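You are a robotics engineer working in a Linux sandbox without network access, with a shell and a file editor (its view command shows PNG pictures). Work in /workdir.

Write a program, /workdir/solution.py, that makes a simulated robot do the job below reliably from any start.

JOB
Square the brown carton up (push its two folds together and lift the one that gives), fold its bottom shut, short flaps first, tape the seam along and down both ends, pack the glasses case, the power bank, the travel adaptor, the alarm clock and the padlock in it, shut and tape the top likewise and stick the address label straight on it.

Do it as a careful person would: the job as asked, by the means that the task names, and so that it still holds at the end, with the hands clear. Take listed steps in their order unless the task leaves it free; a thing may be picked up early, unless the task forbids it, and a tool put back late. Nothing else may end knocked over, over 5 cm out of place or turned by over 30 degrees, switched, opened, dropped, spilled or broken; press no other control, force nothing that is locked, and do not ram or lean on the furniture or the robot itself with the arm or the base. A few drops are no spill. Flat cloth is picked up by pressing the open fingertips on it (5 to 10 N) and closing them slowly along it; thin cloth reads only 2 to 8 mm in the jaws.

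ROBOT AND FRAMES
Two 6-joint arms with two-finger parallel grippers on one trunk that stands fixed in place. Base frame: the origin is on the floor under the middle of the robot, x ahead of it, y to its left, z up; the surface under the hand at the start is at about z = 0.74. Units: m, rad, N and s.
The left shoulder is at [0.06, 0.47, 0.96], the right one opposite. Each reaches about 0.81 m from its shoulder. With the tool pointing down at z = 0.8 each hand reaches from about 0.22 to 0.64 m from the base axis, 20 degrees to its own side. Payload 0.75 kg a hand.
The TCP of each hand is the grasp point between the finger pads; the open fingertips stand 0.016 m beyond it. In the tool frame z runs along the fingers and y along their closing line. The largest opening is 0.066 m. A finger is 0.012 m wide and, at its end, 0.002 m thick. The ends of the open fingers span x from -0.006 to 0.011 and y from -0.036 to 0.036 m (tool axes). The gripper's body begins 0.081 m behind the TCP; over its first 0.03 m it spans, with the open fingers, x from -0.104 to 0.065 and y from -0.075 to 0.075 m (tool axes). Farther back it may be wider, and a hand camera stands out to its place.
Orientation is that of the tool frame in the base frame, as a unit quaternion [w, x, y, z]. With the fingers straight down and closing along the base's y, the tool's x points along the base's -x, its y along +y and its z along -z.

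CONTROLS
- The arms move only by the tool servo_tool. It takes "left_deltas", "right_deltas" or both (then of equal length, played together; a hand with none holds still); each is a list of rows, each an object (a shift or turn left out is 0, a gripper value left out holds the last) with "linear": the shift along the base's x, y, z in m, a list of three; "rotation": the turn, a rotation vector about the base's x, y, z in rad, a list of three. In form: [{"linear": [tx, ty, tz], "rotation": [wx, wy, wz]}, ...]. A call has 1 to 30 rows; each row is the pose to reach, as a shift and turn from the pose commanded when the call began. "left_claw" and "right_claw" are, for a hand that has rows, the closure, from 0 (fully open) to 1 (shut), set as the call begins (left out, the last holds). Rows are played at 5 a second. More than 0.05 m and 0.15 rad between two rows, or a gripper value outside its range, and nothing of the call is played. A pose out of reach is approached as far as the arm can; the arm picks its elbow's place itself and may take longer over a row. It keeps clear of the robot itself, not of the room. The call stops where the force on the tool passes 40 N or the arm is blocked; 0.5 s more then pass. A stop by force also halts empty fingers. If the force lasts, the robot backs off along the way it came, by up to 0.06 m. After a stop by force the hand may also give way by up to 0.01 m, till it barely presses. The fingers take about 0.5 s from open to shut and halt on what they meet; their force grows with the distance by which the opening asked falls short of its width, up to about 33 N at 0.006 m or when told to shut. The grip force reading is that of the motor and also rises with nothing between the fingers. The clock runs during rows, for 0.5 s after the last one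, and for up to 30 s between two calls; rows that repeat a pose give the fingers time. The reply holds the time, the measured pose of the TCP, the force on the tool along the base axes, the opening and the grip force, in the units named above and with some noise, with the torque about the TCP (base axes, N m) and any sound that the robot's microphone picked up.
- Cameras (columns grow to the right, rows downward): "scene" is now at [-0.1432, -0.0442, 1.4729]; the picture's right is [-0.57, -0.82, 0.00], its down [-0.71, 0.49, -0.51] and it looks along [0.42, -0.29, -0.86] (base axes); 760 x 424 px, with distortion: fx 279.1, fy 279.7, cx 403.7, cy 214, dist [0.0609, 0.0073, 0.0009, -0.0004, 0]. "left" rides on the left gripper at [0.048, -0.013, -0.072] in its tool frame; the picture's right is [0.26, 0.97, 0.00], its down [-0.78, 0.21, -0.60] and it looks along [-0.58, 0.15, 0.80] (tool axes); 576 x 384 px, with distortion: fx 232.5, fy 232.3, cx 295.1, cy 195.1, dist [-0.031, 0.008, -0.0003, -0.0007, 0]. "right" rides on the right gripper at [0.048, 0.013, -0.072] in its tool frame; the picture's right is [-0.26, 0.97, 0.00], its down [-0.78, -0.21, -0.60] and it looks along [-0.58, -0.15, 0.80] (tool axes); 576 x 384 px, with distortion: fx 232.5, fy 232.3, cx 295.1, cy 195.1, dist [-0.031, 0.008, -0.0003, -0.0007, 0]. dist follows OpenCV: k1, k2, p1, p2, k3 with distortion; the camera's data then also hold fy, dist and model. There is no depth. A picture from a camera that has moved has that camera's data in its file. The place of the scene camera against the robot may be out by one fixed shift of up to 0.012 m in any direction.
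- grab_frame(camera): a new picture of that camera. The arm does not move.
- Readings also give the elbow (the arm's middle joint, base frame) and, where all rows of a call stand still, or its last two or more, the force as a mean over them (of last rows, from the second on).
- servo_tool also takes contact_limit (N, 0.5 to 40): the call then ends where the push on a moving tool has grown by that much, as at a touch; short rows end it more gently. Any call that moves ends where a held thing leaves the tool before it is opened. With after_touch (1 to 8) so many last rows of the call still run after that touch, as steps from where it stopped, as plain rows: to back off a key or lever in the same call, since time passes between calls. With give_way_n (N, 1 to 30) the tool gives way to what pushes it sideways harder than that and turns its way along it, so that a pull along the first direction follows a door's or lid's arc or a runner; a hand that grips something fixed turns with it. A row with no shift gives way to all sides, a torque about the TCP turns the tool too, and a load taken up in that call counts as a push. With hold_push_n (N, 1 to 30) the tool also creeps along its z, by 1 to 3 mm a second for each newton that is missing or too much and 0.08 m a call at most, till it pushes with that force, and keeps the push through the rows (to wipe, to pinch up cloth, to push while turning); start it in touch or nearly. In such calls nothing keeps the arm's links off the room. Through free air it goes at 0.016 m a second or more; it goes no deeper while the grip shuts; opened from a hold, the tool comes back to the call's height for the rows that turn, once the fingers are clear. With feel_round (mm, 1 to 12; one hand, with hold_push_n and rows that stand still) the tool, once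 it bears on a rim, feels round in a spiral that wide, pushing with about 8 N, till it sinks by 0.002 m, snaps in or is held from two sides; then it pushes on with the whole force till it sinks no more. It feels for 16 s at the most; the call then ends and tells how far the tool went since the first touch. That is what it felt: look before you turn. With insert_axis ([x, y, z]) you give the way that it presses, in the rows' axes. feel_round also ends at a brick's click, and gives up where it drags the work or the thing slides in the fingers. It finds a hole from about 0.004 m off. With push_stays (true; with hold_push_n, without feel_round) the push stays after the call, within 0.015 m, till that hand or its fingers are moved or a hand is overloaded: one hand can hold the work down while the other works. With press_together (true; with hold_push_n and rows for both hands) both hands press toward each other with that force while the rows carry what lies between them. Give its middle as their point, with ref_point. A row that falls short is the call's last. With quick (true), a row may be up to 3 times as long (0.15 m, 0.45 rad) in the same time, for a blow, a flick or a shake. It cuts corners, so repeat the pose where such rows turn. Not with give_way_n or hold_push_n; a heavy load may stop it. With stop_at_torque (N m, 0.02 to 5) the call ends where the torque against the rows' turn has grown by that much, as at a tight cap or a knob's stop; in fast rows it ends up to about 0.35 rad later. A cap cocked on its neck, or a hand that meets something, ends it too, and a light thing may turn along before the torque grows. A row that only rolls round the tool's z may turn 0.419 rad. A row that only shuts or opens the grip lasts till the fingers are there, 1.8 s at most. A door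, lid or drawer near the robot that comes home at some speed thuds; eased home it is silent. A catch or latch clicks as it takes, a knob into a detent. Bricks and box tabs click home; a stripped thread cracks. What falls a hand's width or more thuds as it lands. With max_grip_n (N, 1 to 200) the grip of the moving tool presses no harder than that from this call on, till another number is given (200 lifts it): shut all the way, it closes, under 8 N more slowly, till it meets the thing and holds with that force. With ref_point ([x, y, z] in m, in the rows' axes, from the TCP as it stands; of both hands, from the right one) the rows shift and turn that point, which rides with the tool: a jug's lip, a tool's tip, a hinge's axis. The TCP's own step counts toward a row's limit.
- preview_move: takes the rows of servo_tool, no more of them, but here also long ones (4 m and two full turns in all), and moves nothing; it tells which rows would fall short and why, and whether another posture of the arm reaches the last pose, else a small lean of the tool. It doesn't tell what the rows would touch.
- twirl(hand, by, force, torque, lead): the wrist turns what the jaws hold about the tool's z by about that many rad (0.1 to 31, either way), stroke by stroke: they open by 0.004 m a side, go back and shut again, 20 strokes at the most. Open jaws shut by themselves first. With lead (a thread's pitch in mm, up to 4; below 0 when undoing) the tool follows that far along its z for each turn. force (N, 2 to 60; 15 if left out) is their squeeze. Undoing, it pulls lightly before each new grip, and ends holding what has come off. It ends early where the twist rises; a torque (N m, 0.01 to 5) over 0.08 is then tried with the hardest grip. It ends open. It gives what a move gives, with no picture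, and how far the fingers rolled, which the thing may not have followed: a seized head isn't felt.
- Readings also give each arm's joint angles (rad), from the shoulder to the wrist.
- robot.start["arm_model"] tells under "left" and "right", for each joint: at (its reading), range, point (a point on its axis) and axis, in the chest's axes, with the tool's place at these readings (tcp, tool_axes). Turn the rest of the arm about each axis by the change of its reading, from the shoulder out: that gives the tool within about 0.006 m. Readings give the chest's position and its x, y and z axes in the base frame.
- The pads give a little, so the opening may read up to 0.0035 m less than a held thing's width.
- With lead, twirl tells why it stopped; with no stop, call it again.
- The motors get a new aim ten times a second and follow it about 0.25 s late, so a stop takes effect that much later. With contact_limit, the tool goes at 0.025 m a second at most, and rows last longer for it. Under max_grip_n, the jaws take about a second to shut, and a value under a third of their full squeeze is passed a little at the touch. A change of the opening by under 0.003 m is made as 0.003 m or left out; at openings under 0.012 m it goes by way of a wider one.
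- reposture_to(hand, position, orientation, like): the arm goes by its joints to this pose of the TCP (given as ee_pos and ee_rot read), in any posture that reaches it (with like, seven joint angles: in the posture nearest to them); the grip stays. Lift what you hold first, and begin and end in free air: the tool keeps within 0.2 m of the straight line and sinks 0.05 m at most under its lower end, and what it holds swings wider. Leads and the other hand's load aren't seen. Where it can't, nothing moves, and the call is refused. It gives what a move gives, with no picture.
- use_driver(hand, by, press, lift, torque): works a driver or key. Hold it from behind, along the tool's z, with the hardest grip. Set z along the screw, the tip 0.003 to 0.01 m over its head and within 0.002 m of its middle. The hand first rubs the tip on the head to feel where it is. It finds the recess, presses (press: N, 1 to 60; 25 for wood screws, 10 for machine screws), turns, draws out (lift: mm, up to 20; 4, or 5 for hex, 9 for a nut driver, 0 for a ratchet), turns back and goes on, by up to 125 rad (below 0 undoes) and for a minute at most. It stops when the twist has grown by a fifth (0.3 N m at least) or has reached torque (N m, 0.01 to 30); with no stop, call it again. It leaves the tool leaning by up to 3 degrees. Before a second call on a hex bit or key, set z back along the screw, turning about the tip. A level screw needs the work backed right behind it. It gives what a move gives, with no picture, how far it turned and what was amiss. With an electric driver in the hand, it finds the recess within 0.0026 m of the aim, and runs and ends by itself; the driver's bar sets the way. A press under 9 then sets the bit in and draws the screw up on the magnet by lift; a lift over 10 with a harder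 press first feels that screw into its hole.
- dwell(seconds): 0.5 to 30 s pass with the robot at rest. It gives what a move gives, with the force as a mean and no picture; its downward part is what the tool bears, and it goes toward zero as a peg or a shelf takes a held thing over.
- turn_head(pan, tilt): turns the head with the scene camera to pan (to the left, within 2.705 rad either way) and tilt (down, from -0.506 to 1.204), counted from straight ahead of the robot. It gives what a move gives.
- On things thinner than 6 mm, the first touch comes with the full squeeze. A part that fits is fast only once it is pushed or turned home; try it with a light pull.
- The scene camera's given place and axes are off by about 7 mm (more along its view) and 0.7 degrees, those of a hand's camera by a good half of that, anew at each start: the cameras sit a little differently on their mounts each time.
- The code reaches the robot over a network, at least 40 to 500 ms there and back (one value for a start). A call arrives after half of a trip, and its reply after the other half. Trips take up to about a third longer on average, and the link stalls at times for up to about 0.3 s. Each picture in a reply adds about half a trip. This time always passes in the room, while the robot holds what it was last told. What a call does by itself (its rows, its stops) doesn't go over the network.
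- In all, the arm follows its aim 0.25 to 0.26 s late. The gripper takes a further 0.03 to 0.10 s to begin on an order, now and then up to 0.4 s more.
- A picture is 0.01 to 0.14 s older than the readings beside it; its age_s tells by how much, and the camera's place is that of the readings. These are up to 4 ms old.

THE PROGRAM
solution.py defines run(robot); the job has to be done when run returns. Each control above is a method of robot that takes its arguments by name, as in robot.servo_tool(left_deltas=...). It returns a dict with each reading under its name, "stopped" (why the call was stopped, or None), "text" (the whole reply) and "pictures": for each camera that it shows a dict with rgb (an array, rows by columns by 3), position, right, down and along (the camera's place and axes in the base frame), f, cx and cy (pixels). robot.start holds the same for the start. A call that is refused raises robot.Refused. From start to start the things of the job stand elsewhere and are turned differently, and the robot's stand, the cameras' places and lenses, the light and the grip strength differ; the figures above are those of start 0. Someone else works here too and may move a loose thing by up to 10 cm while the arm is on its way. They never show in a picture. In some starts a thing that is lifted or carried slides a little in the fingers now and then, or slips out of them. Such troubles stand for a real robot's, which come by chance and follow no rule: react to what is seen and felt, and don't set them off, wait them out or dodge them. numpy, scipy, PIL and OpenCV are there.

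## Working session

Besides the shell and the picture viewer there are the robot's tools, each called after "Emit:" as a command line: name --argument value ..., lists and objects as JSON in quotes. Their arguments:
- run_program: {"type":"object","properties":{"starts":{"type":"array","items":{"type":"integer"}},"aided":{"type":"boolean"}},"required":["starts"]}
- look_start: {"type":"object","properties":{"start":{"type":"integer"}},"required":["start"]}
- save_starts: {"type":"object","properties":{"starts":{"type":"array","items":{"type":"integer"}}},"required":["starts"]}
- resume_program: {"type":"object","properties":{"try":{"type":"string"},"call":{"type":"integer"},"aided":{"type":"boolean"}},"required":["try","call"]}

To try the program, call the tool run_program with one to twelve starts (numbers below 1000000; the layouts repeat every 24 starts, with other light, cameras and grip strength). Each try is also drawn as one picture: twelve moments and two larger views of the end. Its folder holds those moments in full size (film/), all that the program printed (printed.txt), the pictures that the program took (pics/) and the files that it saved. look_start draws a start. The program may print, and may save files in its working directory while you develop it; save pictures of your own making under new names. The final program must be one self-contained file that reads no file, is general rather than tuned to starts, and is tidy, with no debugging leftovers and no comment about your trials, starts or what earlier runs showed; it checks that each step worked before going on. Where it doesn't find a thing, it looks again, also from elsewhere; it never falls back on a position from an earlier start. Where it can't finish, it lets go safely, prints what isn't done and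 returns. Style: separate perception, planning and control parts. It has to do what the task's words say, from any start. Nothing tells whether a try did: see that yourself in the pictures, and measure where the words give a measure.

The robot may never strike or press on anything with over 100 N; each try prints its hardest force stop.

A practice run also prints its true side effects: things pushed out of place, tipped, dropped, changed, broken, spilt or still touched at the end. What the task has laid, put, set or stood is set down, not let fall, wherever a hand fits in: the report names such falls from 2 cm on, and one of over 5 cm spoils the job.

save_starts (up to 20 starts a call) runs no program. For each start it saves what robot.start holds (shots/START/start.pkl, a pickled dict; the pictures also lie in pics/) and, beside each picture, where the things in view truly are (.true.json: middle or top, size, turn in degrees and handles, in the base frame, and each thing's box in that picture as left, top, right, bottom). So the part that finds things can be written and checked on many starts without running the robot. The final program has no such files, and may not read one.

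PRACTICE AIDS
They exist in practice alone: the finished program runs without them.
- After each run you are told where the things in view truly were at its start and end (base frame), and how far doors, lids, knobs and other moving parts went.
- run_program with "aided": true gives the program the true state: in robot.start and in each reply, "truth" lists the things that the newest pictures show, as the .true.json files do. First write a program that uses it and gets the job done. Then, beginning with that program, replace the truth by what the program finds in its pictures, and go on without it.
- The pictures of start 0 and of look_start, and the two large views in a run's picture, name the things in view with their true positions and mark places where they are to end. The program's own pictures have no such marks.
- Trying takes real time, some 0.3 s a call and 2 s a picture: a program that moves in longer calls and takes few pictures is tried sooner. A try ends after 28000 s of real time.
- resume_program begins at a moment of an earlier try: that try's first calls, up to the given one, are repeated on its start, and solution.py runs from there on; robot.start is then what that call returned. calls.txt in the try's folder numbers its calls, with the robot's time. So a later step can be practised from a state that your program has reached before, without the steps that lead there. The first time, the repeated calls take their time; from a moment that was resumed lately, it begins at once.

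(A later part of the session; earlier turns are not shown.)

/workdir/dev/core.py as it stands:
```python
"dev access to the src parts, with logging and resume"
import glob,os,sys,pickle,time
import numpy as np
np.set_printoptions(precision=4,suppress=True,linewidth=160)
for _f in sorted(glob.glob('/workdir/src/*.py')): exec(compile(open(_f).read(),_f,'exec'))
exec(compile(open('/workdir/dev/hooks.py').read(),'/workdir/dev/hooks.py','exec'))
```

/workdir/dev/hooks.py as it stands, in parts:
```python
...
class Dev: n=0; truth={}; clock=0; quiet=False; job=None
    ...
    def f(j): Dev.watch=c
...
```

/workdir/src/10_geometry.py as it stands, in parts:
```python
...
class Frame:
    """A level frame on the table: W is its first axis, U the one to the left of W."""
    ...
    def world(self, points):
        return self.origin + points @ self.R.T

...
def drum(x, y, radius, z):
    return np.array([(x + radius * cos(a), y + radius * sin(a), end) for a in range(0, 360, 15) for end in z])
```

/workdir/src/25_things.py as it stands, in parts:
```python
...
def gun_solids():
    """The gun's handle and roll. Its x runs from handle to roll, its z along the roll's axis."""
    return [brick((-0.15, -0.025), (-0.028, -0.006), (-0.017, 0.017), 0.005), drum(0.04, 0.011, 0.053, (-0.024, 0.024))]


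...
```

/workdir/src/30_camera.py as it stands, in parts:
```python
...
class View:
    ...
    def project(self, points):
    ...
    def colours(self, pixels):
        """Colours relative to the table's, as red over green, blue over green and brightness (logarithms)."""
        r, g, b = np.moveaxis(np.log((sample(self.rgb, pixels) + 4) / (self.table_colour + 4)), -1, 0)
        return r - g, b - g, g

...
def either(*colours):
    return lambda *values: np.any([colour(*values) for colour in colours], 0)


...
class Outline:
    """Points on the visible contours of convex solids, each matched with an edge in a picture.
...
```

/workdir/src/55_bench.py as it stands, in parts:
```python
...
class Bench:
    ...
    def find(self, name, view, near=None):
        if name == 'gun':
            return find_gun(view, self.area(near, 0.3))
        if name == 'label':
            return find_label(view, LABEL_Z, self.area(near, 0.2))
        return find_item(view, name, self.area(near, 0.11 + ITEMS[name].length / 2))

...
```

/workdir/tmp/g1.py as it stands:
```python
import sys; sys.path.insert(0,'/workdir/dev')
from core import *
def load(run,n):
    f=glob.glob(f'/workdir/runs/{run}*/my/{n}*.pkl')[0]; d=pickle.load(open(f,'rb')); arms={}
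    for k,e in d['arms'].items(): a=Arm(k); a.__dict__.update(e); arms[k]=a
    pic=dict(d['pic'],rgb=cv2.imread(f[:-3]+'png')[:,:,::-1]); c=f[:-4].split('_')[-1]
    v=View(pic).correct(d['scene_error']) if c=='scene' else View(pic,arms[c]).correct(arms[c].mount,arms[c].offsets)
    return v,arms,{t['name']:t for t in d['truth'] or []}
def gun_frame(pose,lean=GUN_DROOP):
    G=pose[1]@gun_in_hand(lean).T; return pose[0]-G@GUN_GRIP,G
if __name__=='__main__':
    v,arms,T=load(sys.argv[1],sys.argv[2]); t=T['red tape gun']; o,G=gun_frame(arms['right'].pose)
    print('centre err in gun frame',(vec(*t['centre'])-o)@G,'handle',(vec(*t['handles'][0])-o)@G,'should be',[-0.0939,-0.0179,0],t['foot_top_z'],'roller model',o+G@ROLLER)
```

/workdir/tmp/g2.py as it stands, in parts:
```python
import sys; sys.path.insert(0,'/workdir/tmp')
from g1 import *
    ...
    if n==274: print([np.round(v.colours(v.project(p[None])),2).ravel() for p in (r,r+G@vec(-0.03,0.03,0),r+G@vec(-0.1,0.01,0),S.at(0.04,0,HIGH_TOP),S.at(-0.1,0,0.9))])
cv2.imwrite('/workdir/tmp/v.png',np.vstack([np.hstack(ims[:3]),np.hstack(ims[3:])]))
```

```bash
cd /workdir; cat > dev/tsum <<'EOF'
#!/bin/bash
grep -vE '^  T|\] l p|^    [a-z~^]|^ *[~^]' /workdir/runs/$1*/log.txt | sed -e 's/ p=\[[^]]*\]//' -e 's/ re=\[[^]]*\]//' -e 's/ f=\[[^]]*\]//' -e 's/ t=[0-9]*//' | awk '/^\[/{l=$0; next} /heard/{h=h $0; next} {print l h, $0; l=""; h=""}' | tr -s ' ' | cut -c1-190
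EOF
chmod +x dev/tsum; dev/tsum 103
```

```text
 STEP replan 227
 {'tape bottom': (0.4200, -0.2550, 30.0), 'shut bottom': (0.4400, -0.2250, 22.0), 'stand up': (0.4400, -0.2100, 14.0), 'square': (0.4800, -0.1050, 2.0), 'turn over': (0.4300, -0.2250, 14.0),
 STEP hold 227
[229] r e=[-1 -1 -1] op=0.0657 FIT 230 (0.4290, -0.1907, 24.6) [90. 44. 82. 40.1 82.4] 0.83 | T [0.335, -0.235, 0.886] yaw 24.0 tilt 90 
[245] r e=[1 0 1] op=0.0657 FIT 246 (0.4184, -0.2543, 30.2) [89.8 41.9 83.1 40. 83.8] 0.74 | T [0.331, -0.307, 0.886] yaw 30.0 tilt 90 frontB=43.7 rightB=87.3
[252] r e=[ 0 -1 0] op=0.0657 FIT 253 (0.4225, -0.2524, 30.0) [90.4 90. 90. 39.9 90.4] 0.67 | T [0.335, -0.305, 0.886] yaw 30.0 tilt 90 leftB=90 frontB=90.2 left=90.3 backB=38.8 rightB=90 fr
[261] r e=[1 1 0] op=0.0657 FIT 262 (0.4161, -0.2557, 30.2) [90. 90. 90. 89.8 90.6] 0.53 | T [0.329, -0.308, 0.886] yaw 30.0 tilt 90 leftB=90 frontB=90.2 left=90.3 backB=90.2 rightB=90 front
 STEP gun 262
[265] r e=[ 0 -1 0] op=0.0657 FAILED 266 Traceback (most recent call last):
 File "/workdir/dev/hooks.py", line 82, in steps
 File "solution.py", line 5, in gun
 File "/workdir/src/66_taping.py", line 19, in take_gun
 core.Trouble: the tape gun is not where it was
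 
```

```bash
cd /workdir; cat > tmp/g3.py <<'EOF'
import sys; sys.path.insert(0,'/workdir/tmp')
from g1 import *
import core
j=pickle.load(open('/workdir/runs/103_start14/st/265.pk','rb'))[0]
ims=[]
for run,n,c in ((103,263,'scene'),(103,266,'right'),(100,263,'right'),(100,265,'right')):
    v,arms,T=load(run,n); v.table_colour=j.bench.tints[c]
    _p=place
    def pp(*a,**k): r=_p(*a,**k); print('   ',a[2],r); return r
    core.place=pp; f=j.bench.find('gun',v,None if c=='scene' else j.bench.places['gun']); core.place=_p; print(n,f)
    im=v.rgb[:,:,::-1].astype(np.uint8).copy()
    if f:
        for p in Outline(v,[f.world(s+GUN_Z*Z) for s in gun_solids()],is_red_or_orange,2).found: cv2.circle(im,tuple(p.astype(int)),1,(0,255,0),-1)
    if c!='scene': ims.append(im)
cv2.imwrite('/workdir/tmp/v.png',cv2.resize(np.hstack(ims),None,fx=0.8,fy=0.8))
EOF
python3 tmp/g3.py
```

```text
    (0.4971, -0.5653, -3.4) ((0.5119, -0.5687, 4.7), np.float64(0.6666666666666666))
    (0.5071, -0.5659, -183.4) ((0.5054, -0.5629, -175.7), np.float64(0.06382978723404255))
    (0.4025, -0.8630, -10.7) ((0.3985, -0.8531, -5.7), np.float64(0.11627906976744186))
    (0.4123, -0.8648, 169.3) ((0.4114, -0.8692, 165.7), np.float64(0.075))
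263 (0.5119, -0.5687, 4.7)
    (0.5111, -0.5612, 12.6) ((0.5131, -0.5669, 5.0), np.float64(0.3978494623655914))
    (0.5208, -0.5590, -167.4) ((0.5118, -0.5500, -165.7), np.float64(0.023668639053254437))
266 None
    (0.5154, -0.5629, 6.0) ((0.5088, -0.5674, 4.9), np.float64(0.48717948717948717))
    (0.5254, -0.5619, -174.0) ((0.5253, -0.5616, -173.7), np.float64(0.007042253521126761))
263 (0.5088, -0.5674, 4.9)
    (0.5110, -0.5613, 12.5) ((0.5092, -0.5677, 4.8), np.float64(0.43157894736842106))
    (0.5208, -0.5591, -167.5) ((0.5137, -0.5442, -169.0), np.float64(0.02976190476190476))
265 (0.5092, -0.5677, 4.8)
```

View /workdir/tmp/v.png

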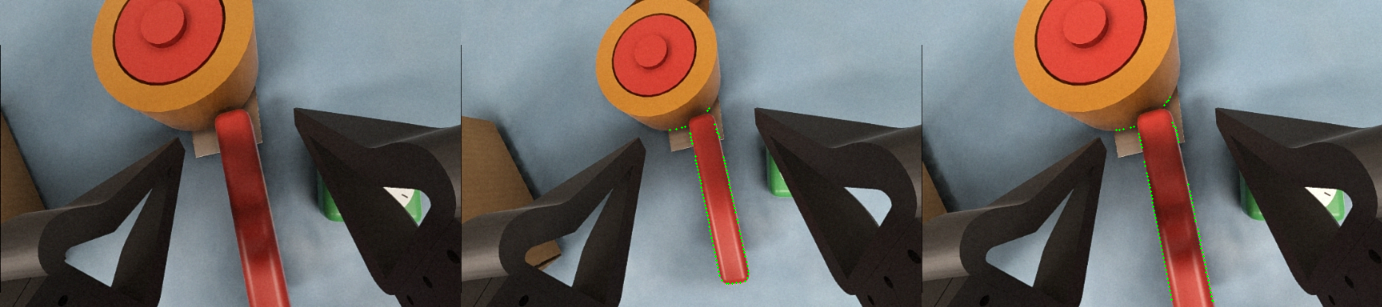

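```bash
cd /workdir; cat > tmp/g3.py <<'EOF'
import sys; sys.path.insert(0,'/workdir/tmp')
from g1 import *
j=pickle.load(open('/workdir/runs/103_start14/st/265.pk','rb'))[0]
V=[]
for run,n,c in ((103,263,'scene'),(103,266,'right'),(100,263,'right'),(100,265,'right')):
    v,arms,T=load(run,n); v.table_colour=j.bench.tints[c]; V.append(v)
    F=Frame(0.511,-0.570,5); pts=F.world(np.array([(0.04+0.045*cos(a),0.011+0.045*sin(a),0.793) for a in (0,90,180,270)]))
    print(n,np.round(v.colours(v.project(pts)),2).T.tolist())
def shape(x): F=Frame(*x[:3]); return [F.world(gun_solids()[0]+GUN_Z*Z),F.world(drum(x[3],x[4],x[5],(-0.024,x[6]))+GUN_Z*Z)]
col=either(is_red_or_orange,is_tape)
for vs in (V[:1],V[1:],V):
    print(fit(vs,shape,(0.511,-0.569,5,0.04,0.011,0.053,0.024),(0.003,0.003,1,0.005,0.005,0.005,0.001),col,reaches=(16,12,8,4,3,2)))
EOF
python3 tmp/g3.py
```

```text
263 [[0.550000011920929, -0.7699999809265137, -0.1899999976158142], [0.550000011920929, -0.800000011920929, -0.2199999988079071], [0.550000011920929, -0.8600000143051147, -0.1899999976158142], [0.5400000214576721, -0.7799999713897705, -0.1899999976158142]]
266 [[0.10999999940395355, -0.05000000074505806, -3.7699999809265137], [0.5299999713897705, -0.8700000047683716, -0.30000001192092896], [0.550000011920929, -1.059999942779541, -0.33000001311302185], [0.5199999809265137, -0.8600000143051147, -0.25]]
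263 [[0.5, -0.8799999952316284, -0.17000000178813934], [0.5299999713897705, -0.9599999785423279, -0.23999999463558197], [0.550000011920929, -0.9900000095367432, -0.23999999463558197], [0.5199999809265137, -0.9599999785423279, -0.1899999976158142]]
265 [[0.10999999940395355, -0.05000000074505806, -3.7699999809265137], [0.5199999809265137, -0.8999999761581421, -0.15000000596046448], [0.5600000023841858, -1.0299999713897705, -0.2199999988079071], [0.5099999904632568, -0.8799999952316284, -0.10999999940395355]]
(array([ 0.5113, -0.5685,  4.9194,  0.0403,  0.0099,  0.0538,  0.0241]), np.float64(0.7708333333333334))
(array([ 0.5118, -0.5671,  4.9577,  0.0397,  0.0111,  0.0553,  0.0246]), np.float64(0.597864768683274))
(array([ 0.5117, -0.5671,  4.9639,  0.0397,  0.011 ,  0.0553,  0.0248]), np.float64(0.6029411764705882))
```

```bash
cd /workdir; wc -l src/*; cat solution.py; cat dev/core.py
```

```text
    24 src/00_head.py
   134 src/10_geometry.py
   121 src/20_arm.py
    91 src/25_things.py
   244 src/30_camera.py
    61 src/32_calibration.py
   150 src/34_finding.py
    82 src/40_route.py
   162 src/42_motions.py
   138 src/44_sites.py
    98 src/46_moving_items.py
   222 src/50_control.py
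    93 src/55_bench.py
   180 src/60_job.py
   132 src/62_erecting.py
   143 src/64_shutting.py
    96 src/66_taping.py
  2171 total
import sys; sys.path.insert(0,'/workdir/dev')
from core import *
def replan(j): j.plan=plan_sites(j.bench.table,j.bench.fixed_blocks(),j.plan['square'][1]); print({k:v[1] for k,v in j.plan.items()})
def hold(j): j.hold_shut(HIGH_TOP,'tape bottom')
def gun(j): j.take_gun()
def tape(j): j.tape(HIGH_TOP)
def back(j): j.set_down('right',*j.rig.right.taken)
def run(robot): steps(robot,Taping,[replan,hold,gun,watch('scene'),tape,watch(),back,fin],(97,227))
"dev access to the src parts, with logging and resume"
import glob,os,sys,pickle,time
import numpy as np
np.set_printoptions(precision=4,suppress=True,linewidth=160)
for _f in sorted(glob.glob('/workdir/src/*.py')): exec(compile(open(_f).read(),_f,'exec'))
exec(compile(open('/workdir/dev/hooks.py').read(),'/workdir/dev/hooks.py','exec'))
```

```bash
cd /workdir; cat src/00_head.py src/10_geometry.py src/25_things.py src/34_finding.py
```

```text
"""Erect, pack, tape and label a carton with two arms.

Parts, in order: geometry, arm model, perception, planning, control, the job's steps.
Lengths are in m, forces in N; angles are in degrees, except joint angles and rotation vectors (rad).
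"""
from collections import namedtuple
from functools import partial
from itertools import product

import cv2
import numpy as np
from scipy.ndimage import minimum_filter
from scipy.sparse.csgraph import dijkstra
from scipy.spatial import ConvexHull, KDTree
from scipy.spatial.transform import Rotation

SIDES = ('left', 'right')
TABLE_Z = 0.74


class Trouble(Exception):
    """A step did not go as it should."""


# ======================================================================== geometry

X, Y, Z = np.eye(3)
ZERO = np.zeros(3)
rad, deg = np.radians, np.degrees
norm = np.linalg.norm


def vec(*values):
    return np.array(values, float)


def unit(v):
    return v / norm(v)


def sin(angle):
    return np.sin(rad(angle))


def cos(angle):
    return np.cos(rad(angle))


def wrap(angle, period=360):
    return (angle + period / 2) % period - period / 2


def heading(v):
    return deg(np.arctan2(v[1], v[0]))


def spin(rotvec):
    return Rotation.from_rotvec(rotvec).as_matrix()


def turn(axis, angle):
    return spin(axis * rad(angle))


def rotvec_of(R):
    return Rotation.from_matrix(R).as_rotvec()


def tool(head, pitch, roll=0):
    """Tool axes from the fingers' heading and pitch below level; at roll 0 the jaws close level."""
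    return turn(Z, head) @ turn(Y, 90 + pitch) @ turn(Z, roll)


def shifted(pose, by):
    return pose[0] + by, pose[1]


def separation(a, b, length, angle):
    """How far two poses lie apart, counted in this length or this angle (rad), whichever gives more."""
    return max(norm(b[0] - a[0]) / length, norm(rotvec_of(b[1] @ a[1].T)) / angle)


def between(a, b, fractions):
    """Poses at these fractions of the straight way from a to b."""
    turns = spin(np.outer(fractions, rotvec_of(b[1] @ a[1].T)))
    return [(a[0] + f * (b[0] - a[0]), T @ a[1]) for f, T in zip(fractions, turns)]


class Frame:
    """A level frame on the table: W is its first axis, U the one to the left of W."""

    def __init__(self, x, y, yaw):
        self.x, self.y, self.yaw = float(x), float(y), float(yaw)
        self.R = turn(Z, yaw)
        self.W, self.U = self.R[:, 0], self.R[:, 1]
        self.origin, self.numbers = vec(x, y, 0), vec(x, y, yaw)

    def at(self, w, u, z):
        return self.origin + self.R @ vec(w, u, z)

    def world(self, points):
        return self.origin + points @ self.R.T

    def local(self, points):
        return (points - self.origin) @ self.R

    def moved(self, w=0.0, u=0.0, yaw=0.0):
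        return Frame(*self.at(w, u, 0)[:2], self.yaw + yaw)

    def pose(self, local):
        """A pose given in this frame, in the base frame."""
        return self.world(local[0]), self.R @ local[1]

    def relative(self, pose):
        """A pose given in the base frame, in this frame."""
        return self.local(pose[0]), self.R.T @ pose[1]

    def poses(self, local):
        return [self.pose(pose) for pose in local]

    def gap(self, other):
        """Distance and turn to another frame."""
        return norm(self.origin - other.origin), abs(wrap(self.yaw - other.yaw))

    def __repr__(self):
        return f'({self.x:.4f}, {self.y:.4f}, {self.yaw:.1f})'


BASE = Frame(0, 0, 0)


class Block:
    """An upright box that stands in the arms' way."""

    def __init__(self, frame, w, u, z):
        low, high = np.array([w, u, z], float).T
        self.frame, self.centre, self.half = frame, (low + high) / 2, (high - low) / 2

    def distance(self, points):
        d = np.abs(self.frame.local(points) - self.centre) - self.half
        return norm(np.maximum(d, 0), axis=-1) + np.minimum(d.max(-1), 0)


def brick(x, y, z, rounding=0.0):
    """Corner points of a box between these limits, with its edges rounded."""
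    low, high = np.array([x, y, z], float).T
    signs = np.array(list(product((-1, 1), repeat=3)))
    corners = (low + high) / 2 + signs * ((high - low) / 2 - rounding)
    if not rounding:
        return corners
    bulge = np.array([unit(vec(*d)) for d in product((0, 1), repeat=3) if any(d)])
    return (corners[:, None] + rounding * signs[:, None] * bulge).reshape(-1, 3)


def drum(x, y, radius, z):
    return np.array([(x + radius * cos(a), y + radius * sin(a), end) for a in range(0, 360, 15) for end in z])


# ======================================================================== the things

BOARD = 0.0035
INNER_U, INNER_W = 0.25, 0.195                 # the carton's inside, along the seam and across it
HALF_U, HALF_W = (INNER_U + BOARD) / 2, (INNER_W + BOARD) / 2
HALF_HEIGHT, FLAP = 0.0485, 0.099
HIGH_TOP = 0.9363                              # the shut face while the carton stands on its open flaps
LOW_TOP = 0.8398                               # and while it stands on its shut bottom
FLOOR = TABLE_Z + 2 * BOARD

Item = namedtuple('Item', 'length width height rounding')
ITEMS = {'glasses case': Item(0.14, 0.052, 0.034, 0.008), 'power bank': Item(0.092, 0.048, 0.022, 0.005),
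         'travel adaptor': Item(0.048, 0.048, 0.038, 0.004), 'alarm clock': Item(0.056, 0.054, 0.025, 0.004),
         'padlock': Item(0.037, 0.038, 0.018, 0.002)}
SHACKLE = 0.027                                # how far it stands out of the padlock's body, along W

GUN_Z = 0.769                                  # the gun's middle plane while it lies on its side
GUN_MASS, GUN_CENTRE = 0.37, vec(0.03, 0, 0)
ROLLER, ROLLER_RADIUS = vec(0.143, -0.048, 0), 0.012
LABEL_Z, LABEL_LENGTH, LABEL_WIDTH = 0.815, 0.13, 0.092


def tube(shear, upper=(0, 0, 0, 0), lower=(0, 0, 0, 0)):
    """The carton's walls and flaps, with the tube's axis along z and the long walls along y.

    shear is the angle of the short walls (90 is square). The flaps' angles (0 is open, 90 shut, None left out)
    come in the order near, left, far, right.
    """
    across = INNER_W * vec(sin(shear), -cos(shear), 0)
    ring = np.array([-INNER_U * Y, INNER_U * Y, INNER_U * Y + 2 * across, 2 * across - INNER_U * Y]) / 2 - across / 2
    panels = []
    for wall in range(4):
        a, b = ring[wall], ring[(wall + 1) % 4]
        along, half = unit(b - a), norm(b - a) / 2
        out = np.cross(Z, along)
        middle, hinge = (a + b + BOARD * out) / 2, HALF_HEIGHT - BOARD * (wall % 2)
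        panels.append(middle + brick((-half, half), (-BOARD / 2, BOARD / 2), (-hinge, hinge)) @ [along, out, Z])
        for end, angle in ((Z, upper[wall]), (-Z, lower[wall])):
            if angle is not None:
                axes = [along, cos(angle) * out + sin(angle) * end, cos(angle) * end - sin(angle) * out]
                flap = brick((0.003 - half, half - 0.003), (-BOARD / 2, BOARD / 2), (0, FLAP))
                panels.append(middle + hinge * end + flap @ axes)
    return panels


def lying_carton(frame, shear):
    """The panels of the tube that lies on a long wall, whose middle is the frame's origin."""
    centre = vec(0, -INNER_W / 2 * cos(shear), TABLE_Z + BOARD + INNER_W / 2 * sin(shear))
    return [frame.world(centre + panel @ [Z, Y, -X]) for panel in tube(shear)]


def standing_carton(frame, top, upper=(0, 0, 0, 0), shear=90):
    """The panels of the carton that stands round the frame's origin, with its upper creases below this top."""
    lower = (0, 0, 0, 0) if top == HIGH_TOP else (None,) * 4
    return [frame.world(panel + (top - BOARD / 2 - HALF_HEIGHT) * Z) for panel in tube(shear, upper, lower)]


def item_solid(name):
    length, width, height, rounding = ITEMS[name]
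    return brick((-length / 2, length / 2), (-width / 2, width / 2), (TABLE_Z, TABLE_Z + height), rounding)


def item_block(name, frame):
    length, width, height, _ = ITEMS[name]
    return Block(frame, (-length / 2, length / 2 + SHACKLE * (name == 'padlock')), (-width / 2, width / 2), (0, TABLE_Z + height))


def gun_solids():
    """The gun's handle and roll. Its x runs from handle to roll, its z along the roll's axis."""
    return [brick((-0.15, -0.025), (-0.028, -0.006), (-0.017, 0.017), 0.005), drum(0.04, 0.011, 0.053, (-0.024, 0.024))]


def tape_solids():
    """The tape on the gun: the roll, the free span, and the turn round the roller."""
    span = np.array([(x, y + d, z) for x, y in ((0.0872, 0.035), (0.1323, -0.0534)) for d in (0, 0.001) for z in (-0.024, 0.024)])
    return [gun_solids()[1], span, drum(*ROLLER[:2], ROLLER_RADIUS, (-0.024, 0.024))]


def gun_blocks(frame):
    return {'gun': Block(frame, (-0.02, 0.157), (-0.062, 0.066), (0, 0.797)),
            'gun handle': Block(frame, (-0.152, 0), (-0.03, -0.004), (0, 0.788))}


def label_solid(z):
    return brick((-LABEL_LENGTH / 2, LABEL_LENGTH / 2), (-LABEL_WIDTH / 2, LABEL_WIDTH / 2), (z, z + 0.0005))


def feeder_block(label):
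    return Block(label, (-LABEL_LENGTH / 2, 0.08), (-0.06, 0.06), (0, LABEL_Z + 0.002))


# ======================================================================== perception: finding things

# for each item: its colour, one that it shows at least in part, and one that it never shows
ITEM_LOOKS = {'glasses case': (is_purple, is_purple, is_green), 'power bank': (is_navy, is_navy, is_green),
              'travel adaptor': (is_white, is_white, is_green),
              'alarm clock': (either(is_green, is_white, is_pale_green), is_green, is_purple),
              'padlock': (either(is_brass, is_board), is_brass, is_red_or_orange)}


def patches(view, colour, z, area, step=0.003, closing=0.0, opening=0.006):
    """The patches of a colour on the level z, without gaps and strips up to a width; largest first, as points."""
    grid = level_grid(area[:2], area[2:], z, step)
    mask = view.shows(colour, grid).astype(np.uint8)
    for kind, width in ((cv2.MORPH_CLOSE, closing), (cv2.MORPH_OPEN, opening)):
        mask = cv2.morphologyEx(mask, kind, cv2.getStructuringElement(cv2.MORPH_ELLIPSE, (int(width / step) | 1,) * 2),
                                borderType=cv2.BORDER_CONSTANT, borderValue=0)
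    _, labels, stats, _ = cv2.connectedComponentsWithStats(mask, connectivity=4)
    return [grid[labels == 1 + i] for i in np.argsort(-stats[1:, cv2.CC_STAT_AREA])[:30]]


def rectangle(points):
    """The least rectangle round some points: a frame with W along its longer side, its length and its width."""
    centre, (a, b), angle = cv2.minAreaRect(points[:, :2].astype(np.float32))
    return Frame(*centre, angle + 90 * (b > a)), max(a, b), min(a, b)


def find_table(view):
    """The table's edges: least and most x, least and most y, and its turn."""
    parts = patches(view, is_table, TABLE_Z, (0.1, 1.4, -1.4, 0.8), 0.005)
    points = np.concatenate([part for part in parts if len(part) > 0.15 * len(parts[0])])
    low, high = np.percentile(points, (0.3, 99.7), axis=0)
    return vec(low[0], high[0], low[1], high[1], 0)


def find_flat_carton(view, table):
    """The frame of the flat carton, or None."""
    area = table[0] + 0.012, 0.8, table[2] + 0.02, table[3] - 0.02
    for points in patches(view, is_board, TABLE_Z + 0.01, area, 0.004, 0.02, 0.16)[:2]:
        middle = rectangle(points)[0]
        guess = Frame(middle.x, middle.y, wrap(middle.yaw - 90, 180)).moved(u=INNER_W / 2)
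        frame, share = place([view], lying_carton(BASE, 2), guess, is_board, (0.03, 0.03, 8), reaches=(12, 8, 4, 2))
        if share > 0.4:
            return frame
    return None


def place(views, solids, guess, colour, spread=(0.02, 0.02, 20), **options):
    """Fit solids that stand in a frame; gives the frame and the share of their contour that agrees."""
    values, share = fit(views, lambda v: [Frame(*v).world(solid) for solid in solids], (guess.x, guess.y, guess.yaw),
                        spread, colour, **options)
    return Frame(*values), share


def pixels_for(view, length, point):
    return length * view.focal[0] / norm(point - view.position)


def find_item(view, name, area, step=0.003):
    """The frame of an item within this area of the table, or None."""
    item, (colour, telltale, rival) = ITEMS[name], ITEM_LOOKS[name]
    grid = level_grid(area[:2], area[2:], TABLE_Z + 0.6 * item.height, step)
    own, telling, rivalling = (view.shows(c, grid).astype(np.float32) for c in (colour, telltale, rival))
    extent = step * (int(item.length / 2 / step) + 8.5)
    window = level_grid((step / 2 - extent, extent), (step / 2 - extent, extent), 0, step)
    best = 0.3, None
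    for yaw in range(0, 180 if item.length > 1.5 * item.width else 90, 10):
        beyond = (np.abs(Frame(0, 0, yaw).local(window)[..., :2]) - (item.length / 2, item.width / 2)).max(-1)
        inner, ring = beyond < 0, (beyond > 0.003) & (beyond < 0.012)
        score = (cv2.filter2D(own, -1, inner / inner.sum() - ring / ring.sum())
                 + np.minimum(3 * cv2.filter2D(telling - 3 * rivalling, -1, inner / inner.sum()) - 0.5, 0))
        if score.max() > best[0]:
            best = score.max(), Frame(*grid.reshape(-1, 3)[score.argmax(), :2], yaw)
    if best[1] is None:
        return None
    guess = toward_shackle(view, best[1]) if name == 'padlock' else best[1]
    reach = max(pixels_for(view, 0.007, guess.at(0, 0, TABLE_Z)), 3)
    return place([view], [item_solid(name)], guess, colour, (0.005, 0.005, 8), reaches=(reach, 0.7 * reach, 3, 2))[0]


def toward_shackle(view, body):
    """The padlock's frame, turned so that W points to the steel beside its body."""
    shackle = level_grid((0.027, 0.043), (-0.012, 0.013), TABLE_Z + 0.01, 0.003).reshape(-1, 3)
    frames = [body.moved(yaw=yaw) for yaw in range(0, 360, 5)]
    r, b, light = view.colours(view.project(np.array([frame.world(shackle) for frame in frames])))
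    steel = np.where((r > 0.3) | (r < 0) | (np.abs(b + 0.15) > 0.25) | (light < -1.1), 0, r - b).mean(1)
    return frames[np.argmax(sum(np.roll(steel, shift) for shift in range(-2, 3)))]


def find_gun(view, area):
    """The frame of the tape gun that lies on its side, or None."""
    found = [(None, 0.4)]
    for points in patches(view, is_red_or_orange, GUN_Z + 0.01, area, closing=0.03)[:2]:
        centre = points.mean(0)
        axis = np.linalg.svd(points - centre, full_matrices=False)[2][0]
        for way in (axis, -axis):
            guess = Frame(*centre[:2], heading(way) - 10).moved(w=-0.005)
            reach = max(pixels_for(view, 0.015, centre), 8)
            found.append(place([view], [solid + GUN_Z * Z for solid in gun_solids()], guess, is_red_or_orange,
                               reaches=(reach, reach / 2, 3, 2)))
    return max(found, key=lambda result: result[1])[0]


def find_roller(view, roller, axes):
    """Where the roller of the held gun is, given about where it should be and the gun's axes; or None."""
    def shape(values):
        return [roller + values[:3] + (solid - ROLLER) @ (axes @ spin(values[3:])).T for solid in tape_solids()]

    values, share = fit([view], shape, np.zeros(6), (0.008,) * 3 + (0.02, 0.05, 0.02), is_tape, reaches=(8, 6, 4, 3, 2))
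    return roller + values[:3] if share > 0.3 else None


def find_seam(view, frame, top):
    """The frame of the shut carton, set onto the dark line between its long flaps and its right edge; or None."""
    frames = [frame.moved(w, 0, yaw) for w in np.arange(-0.02, 0.02, 0.001) for yaw in np.arange(-4, 4.1, 0.4)]
    strip = level_grid((-0.006, 0.007), (-0.115, 0.04), top, 0.006)
    light = view.colours(view.project(np.array([f.world(strip) for f in frames])))[2]
    darkness = np.clip(np.minimum(light[:, 0], light[:, 2]) - light[:, 1], -0.05, 0.3).mean(1)
    if darkness.max() < 0.04:
        return None
    seam = frames[darkness.argmax()]
    face = brick((-HALF_W, HALF_W), (-HALF_U, HALF_U), (top - BOARD, top))
    return seam.moved(u=fit([view], lambda v: [seam.moved(u=v[0]).world(face)], [0], [0.01], is_board, (6, 3, 2))[0][0])


def find_label(view, z, area):
    """The frame of the label on the level z, with W along it and away from the robot; or None."""
    found, paper = [(None, 0.4)], either(is_white, is_green)
    for points in patches(view, paper, z, area, closing=0.012)[:4]:
        guess, length, width = rectangle(points)
        if 0.7 < length / LABEL_LENGTH < 1.3 and 0.7 < width / LABEL_WIDTH < 1.3:
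            found.append(place([view], [label_solid(z)], Frame(guess.x, guess.y, wrap(guess.yaw, 180)), paper,
                               cover=is_purple))
    return max(found, key=lambda result: result[1])[0]


def find_card(view, table, label):
    """A block round the card that stands at the back of the table, or None."""
    feeder = label.world(brick((-0.08, 0.09), (-0.07, 0.07), (TABLE_Z, LABEL_Z + 0.01)))
    for points in patches(view, is_white, TABLE_Z, (0.6, 1.0, table[2] + 0.1, table[3] - 0.1), closing=0.02)[:1]:
        points = points[np.isinf(entry_depth(feeder, view.position, points - view.position))]
        if len(points) > 1000:
            corners = points[ConvexHull(points[:, :2]).vertices]
            edges = np.roll(corners, -1, 0) - corners
            foot = np.argmax(-edges[:, 1] - np.abs(edges[:, 0]))
            frame = Frame(*corners[foot, :2], heading(edges[foot]) + 90)
            w, u, _ = frame.local(points).T
            return Block(frame, (-0.005, 0.15), (u[w < 0.04].min() - 0.01, u[w < 0.04].max() + 0.01), (0, 1.02))
    return None
```

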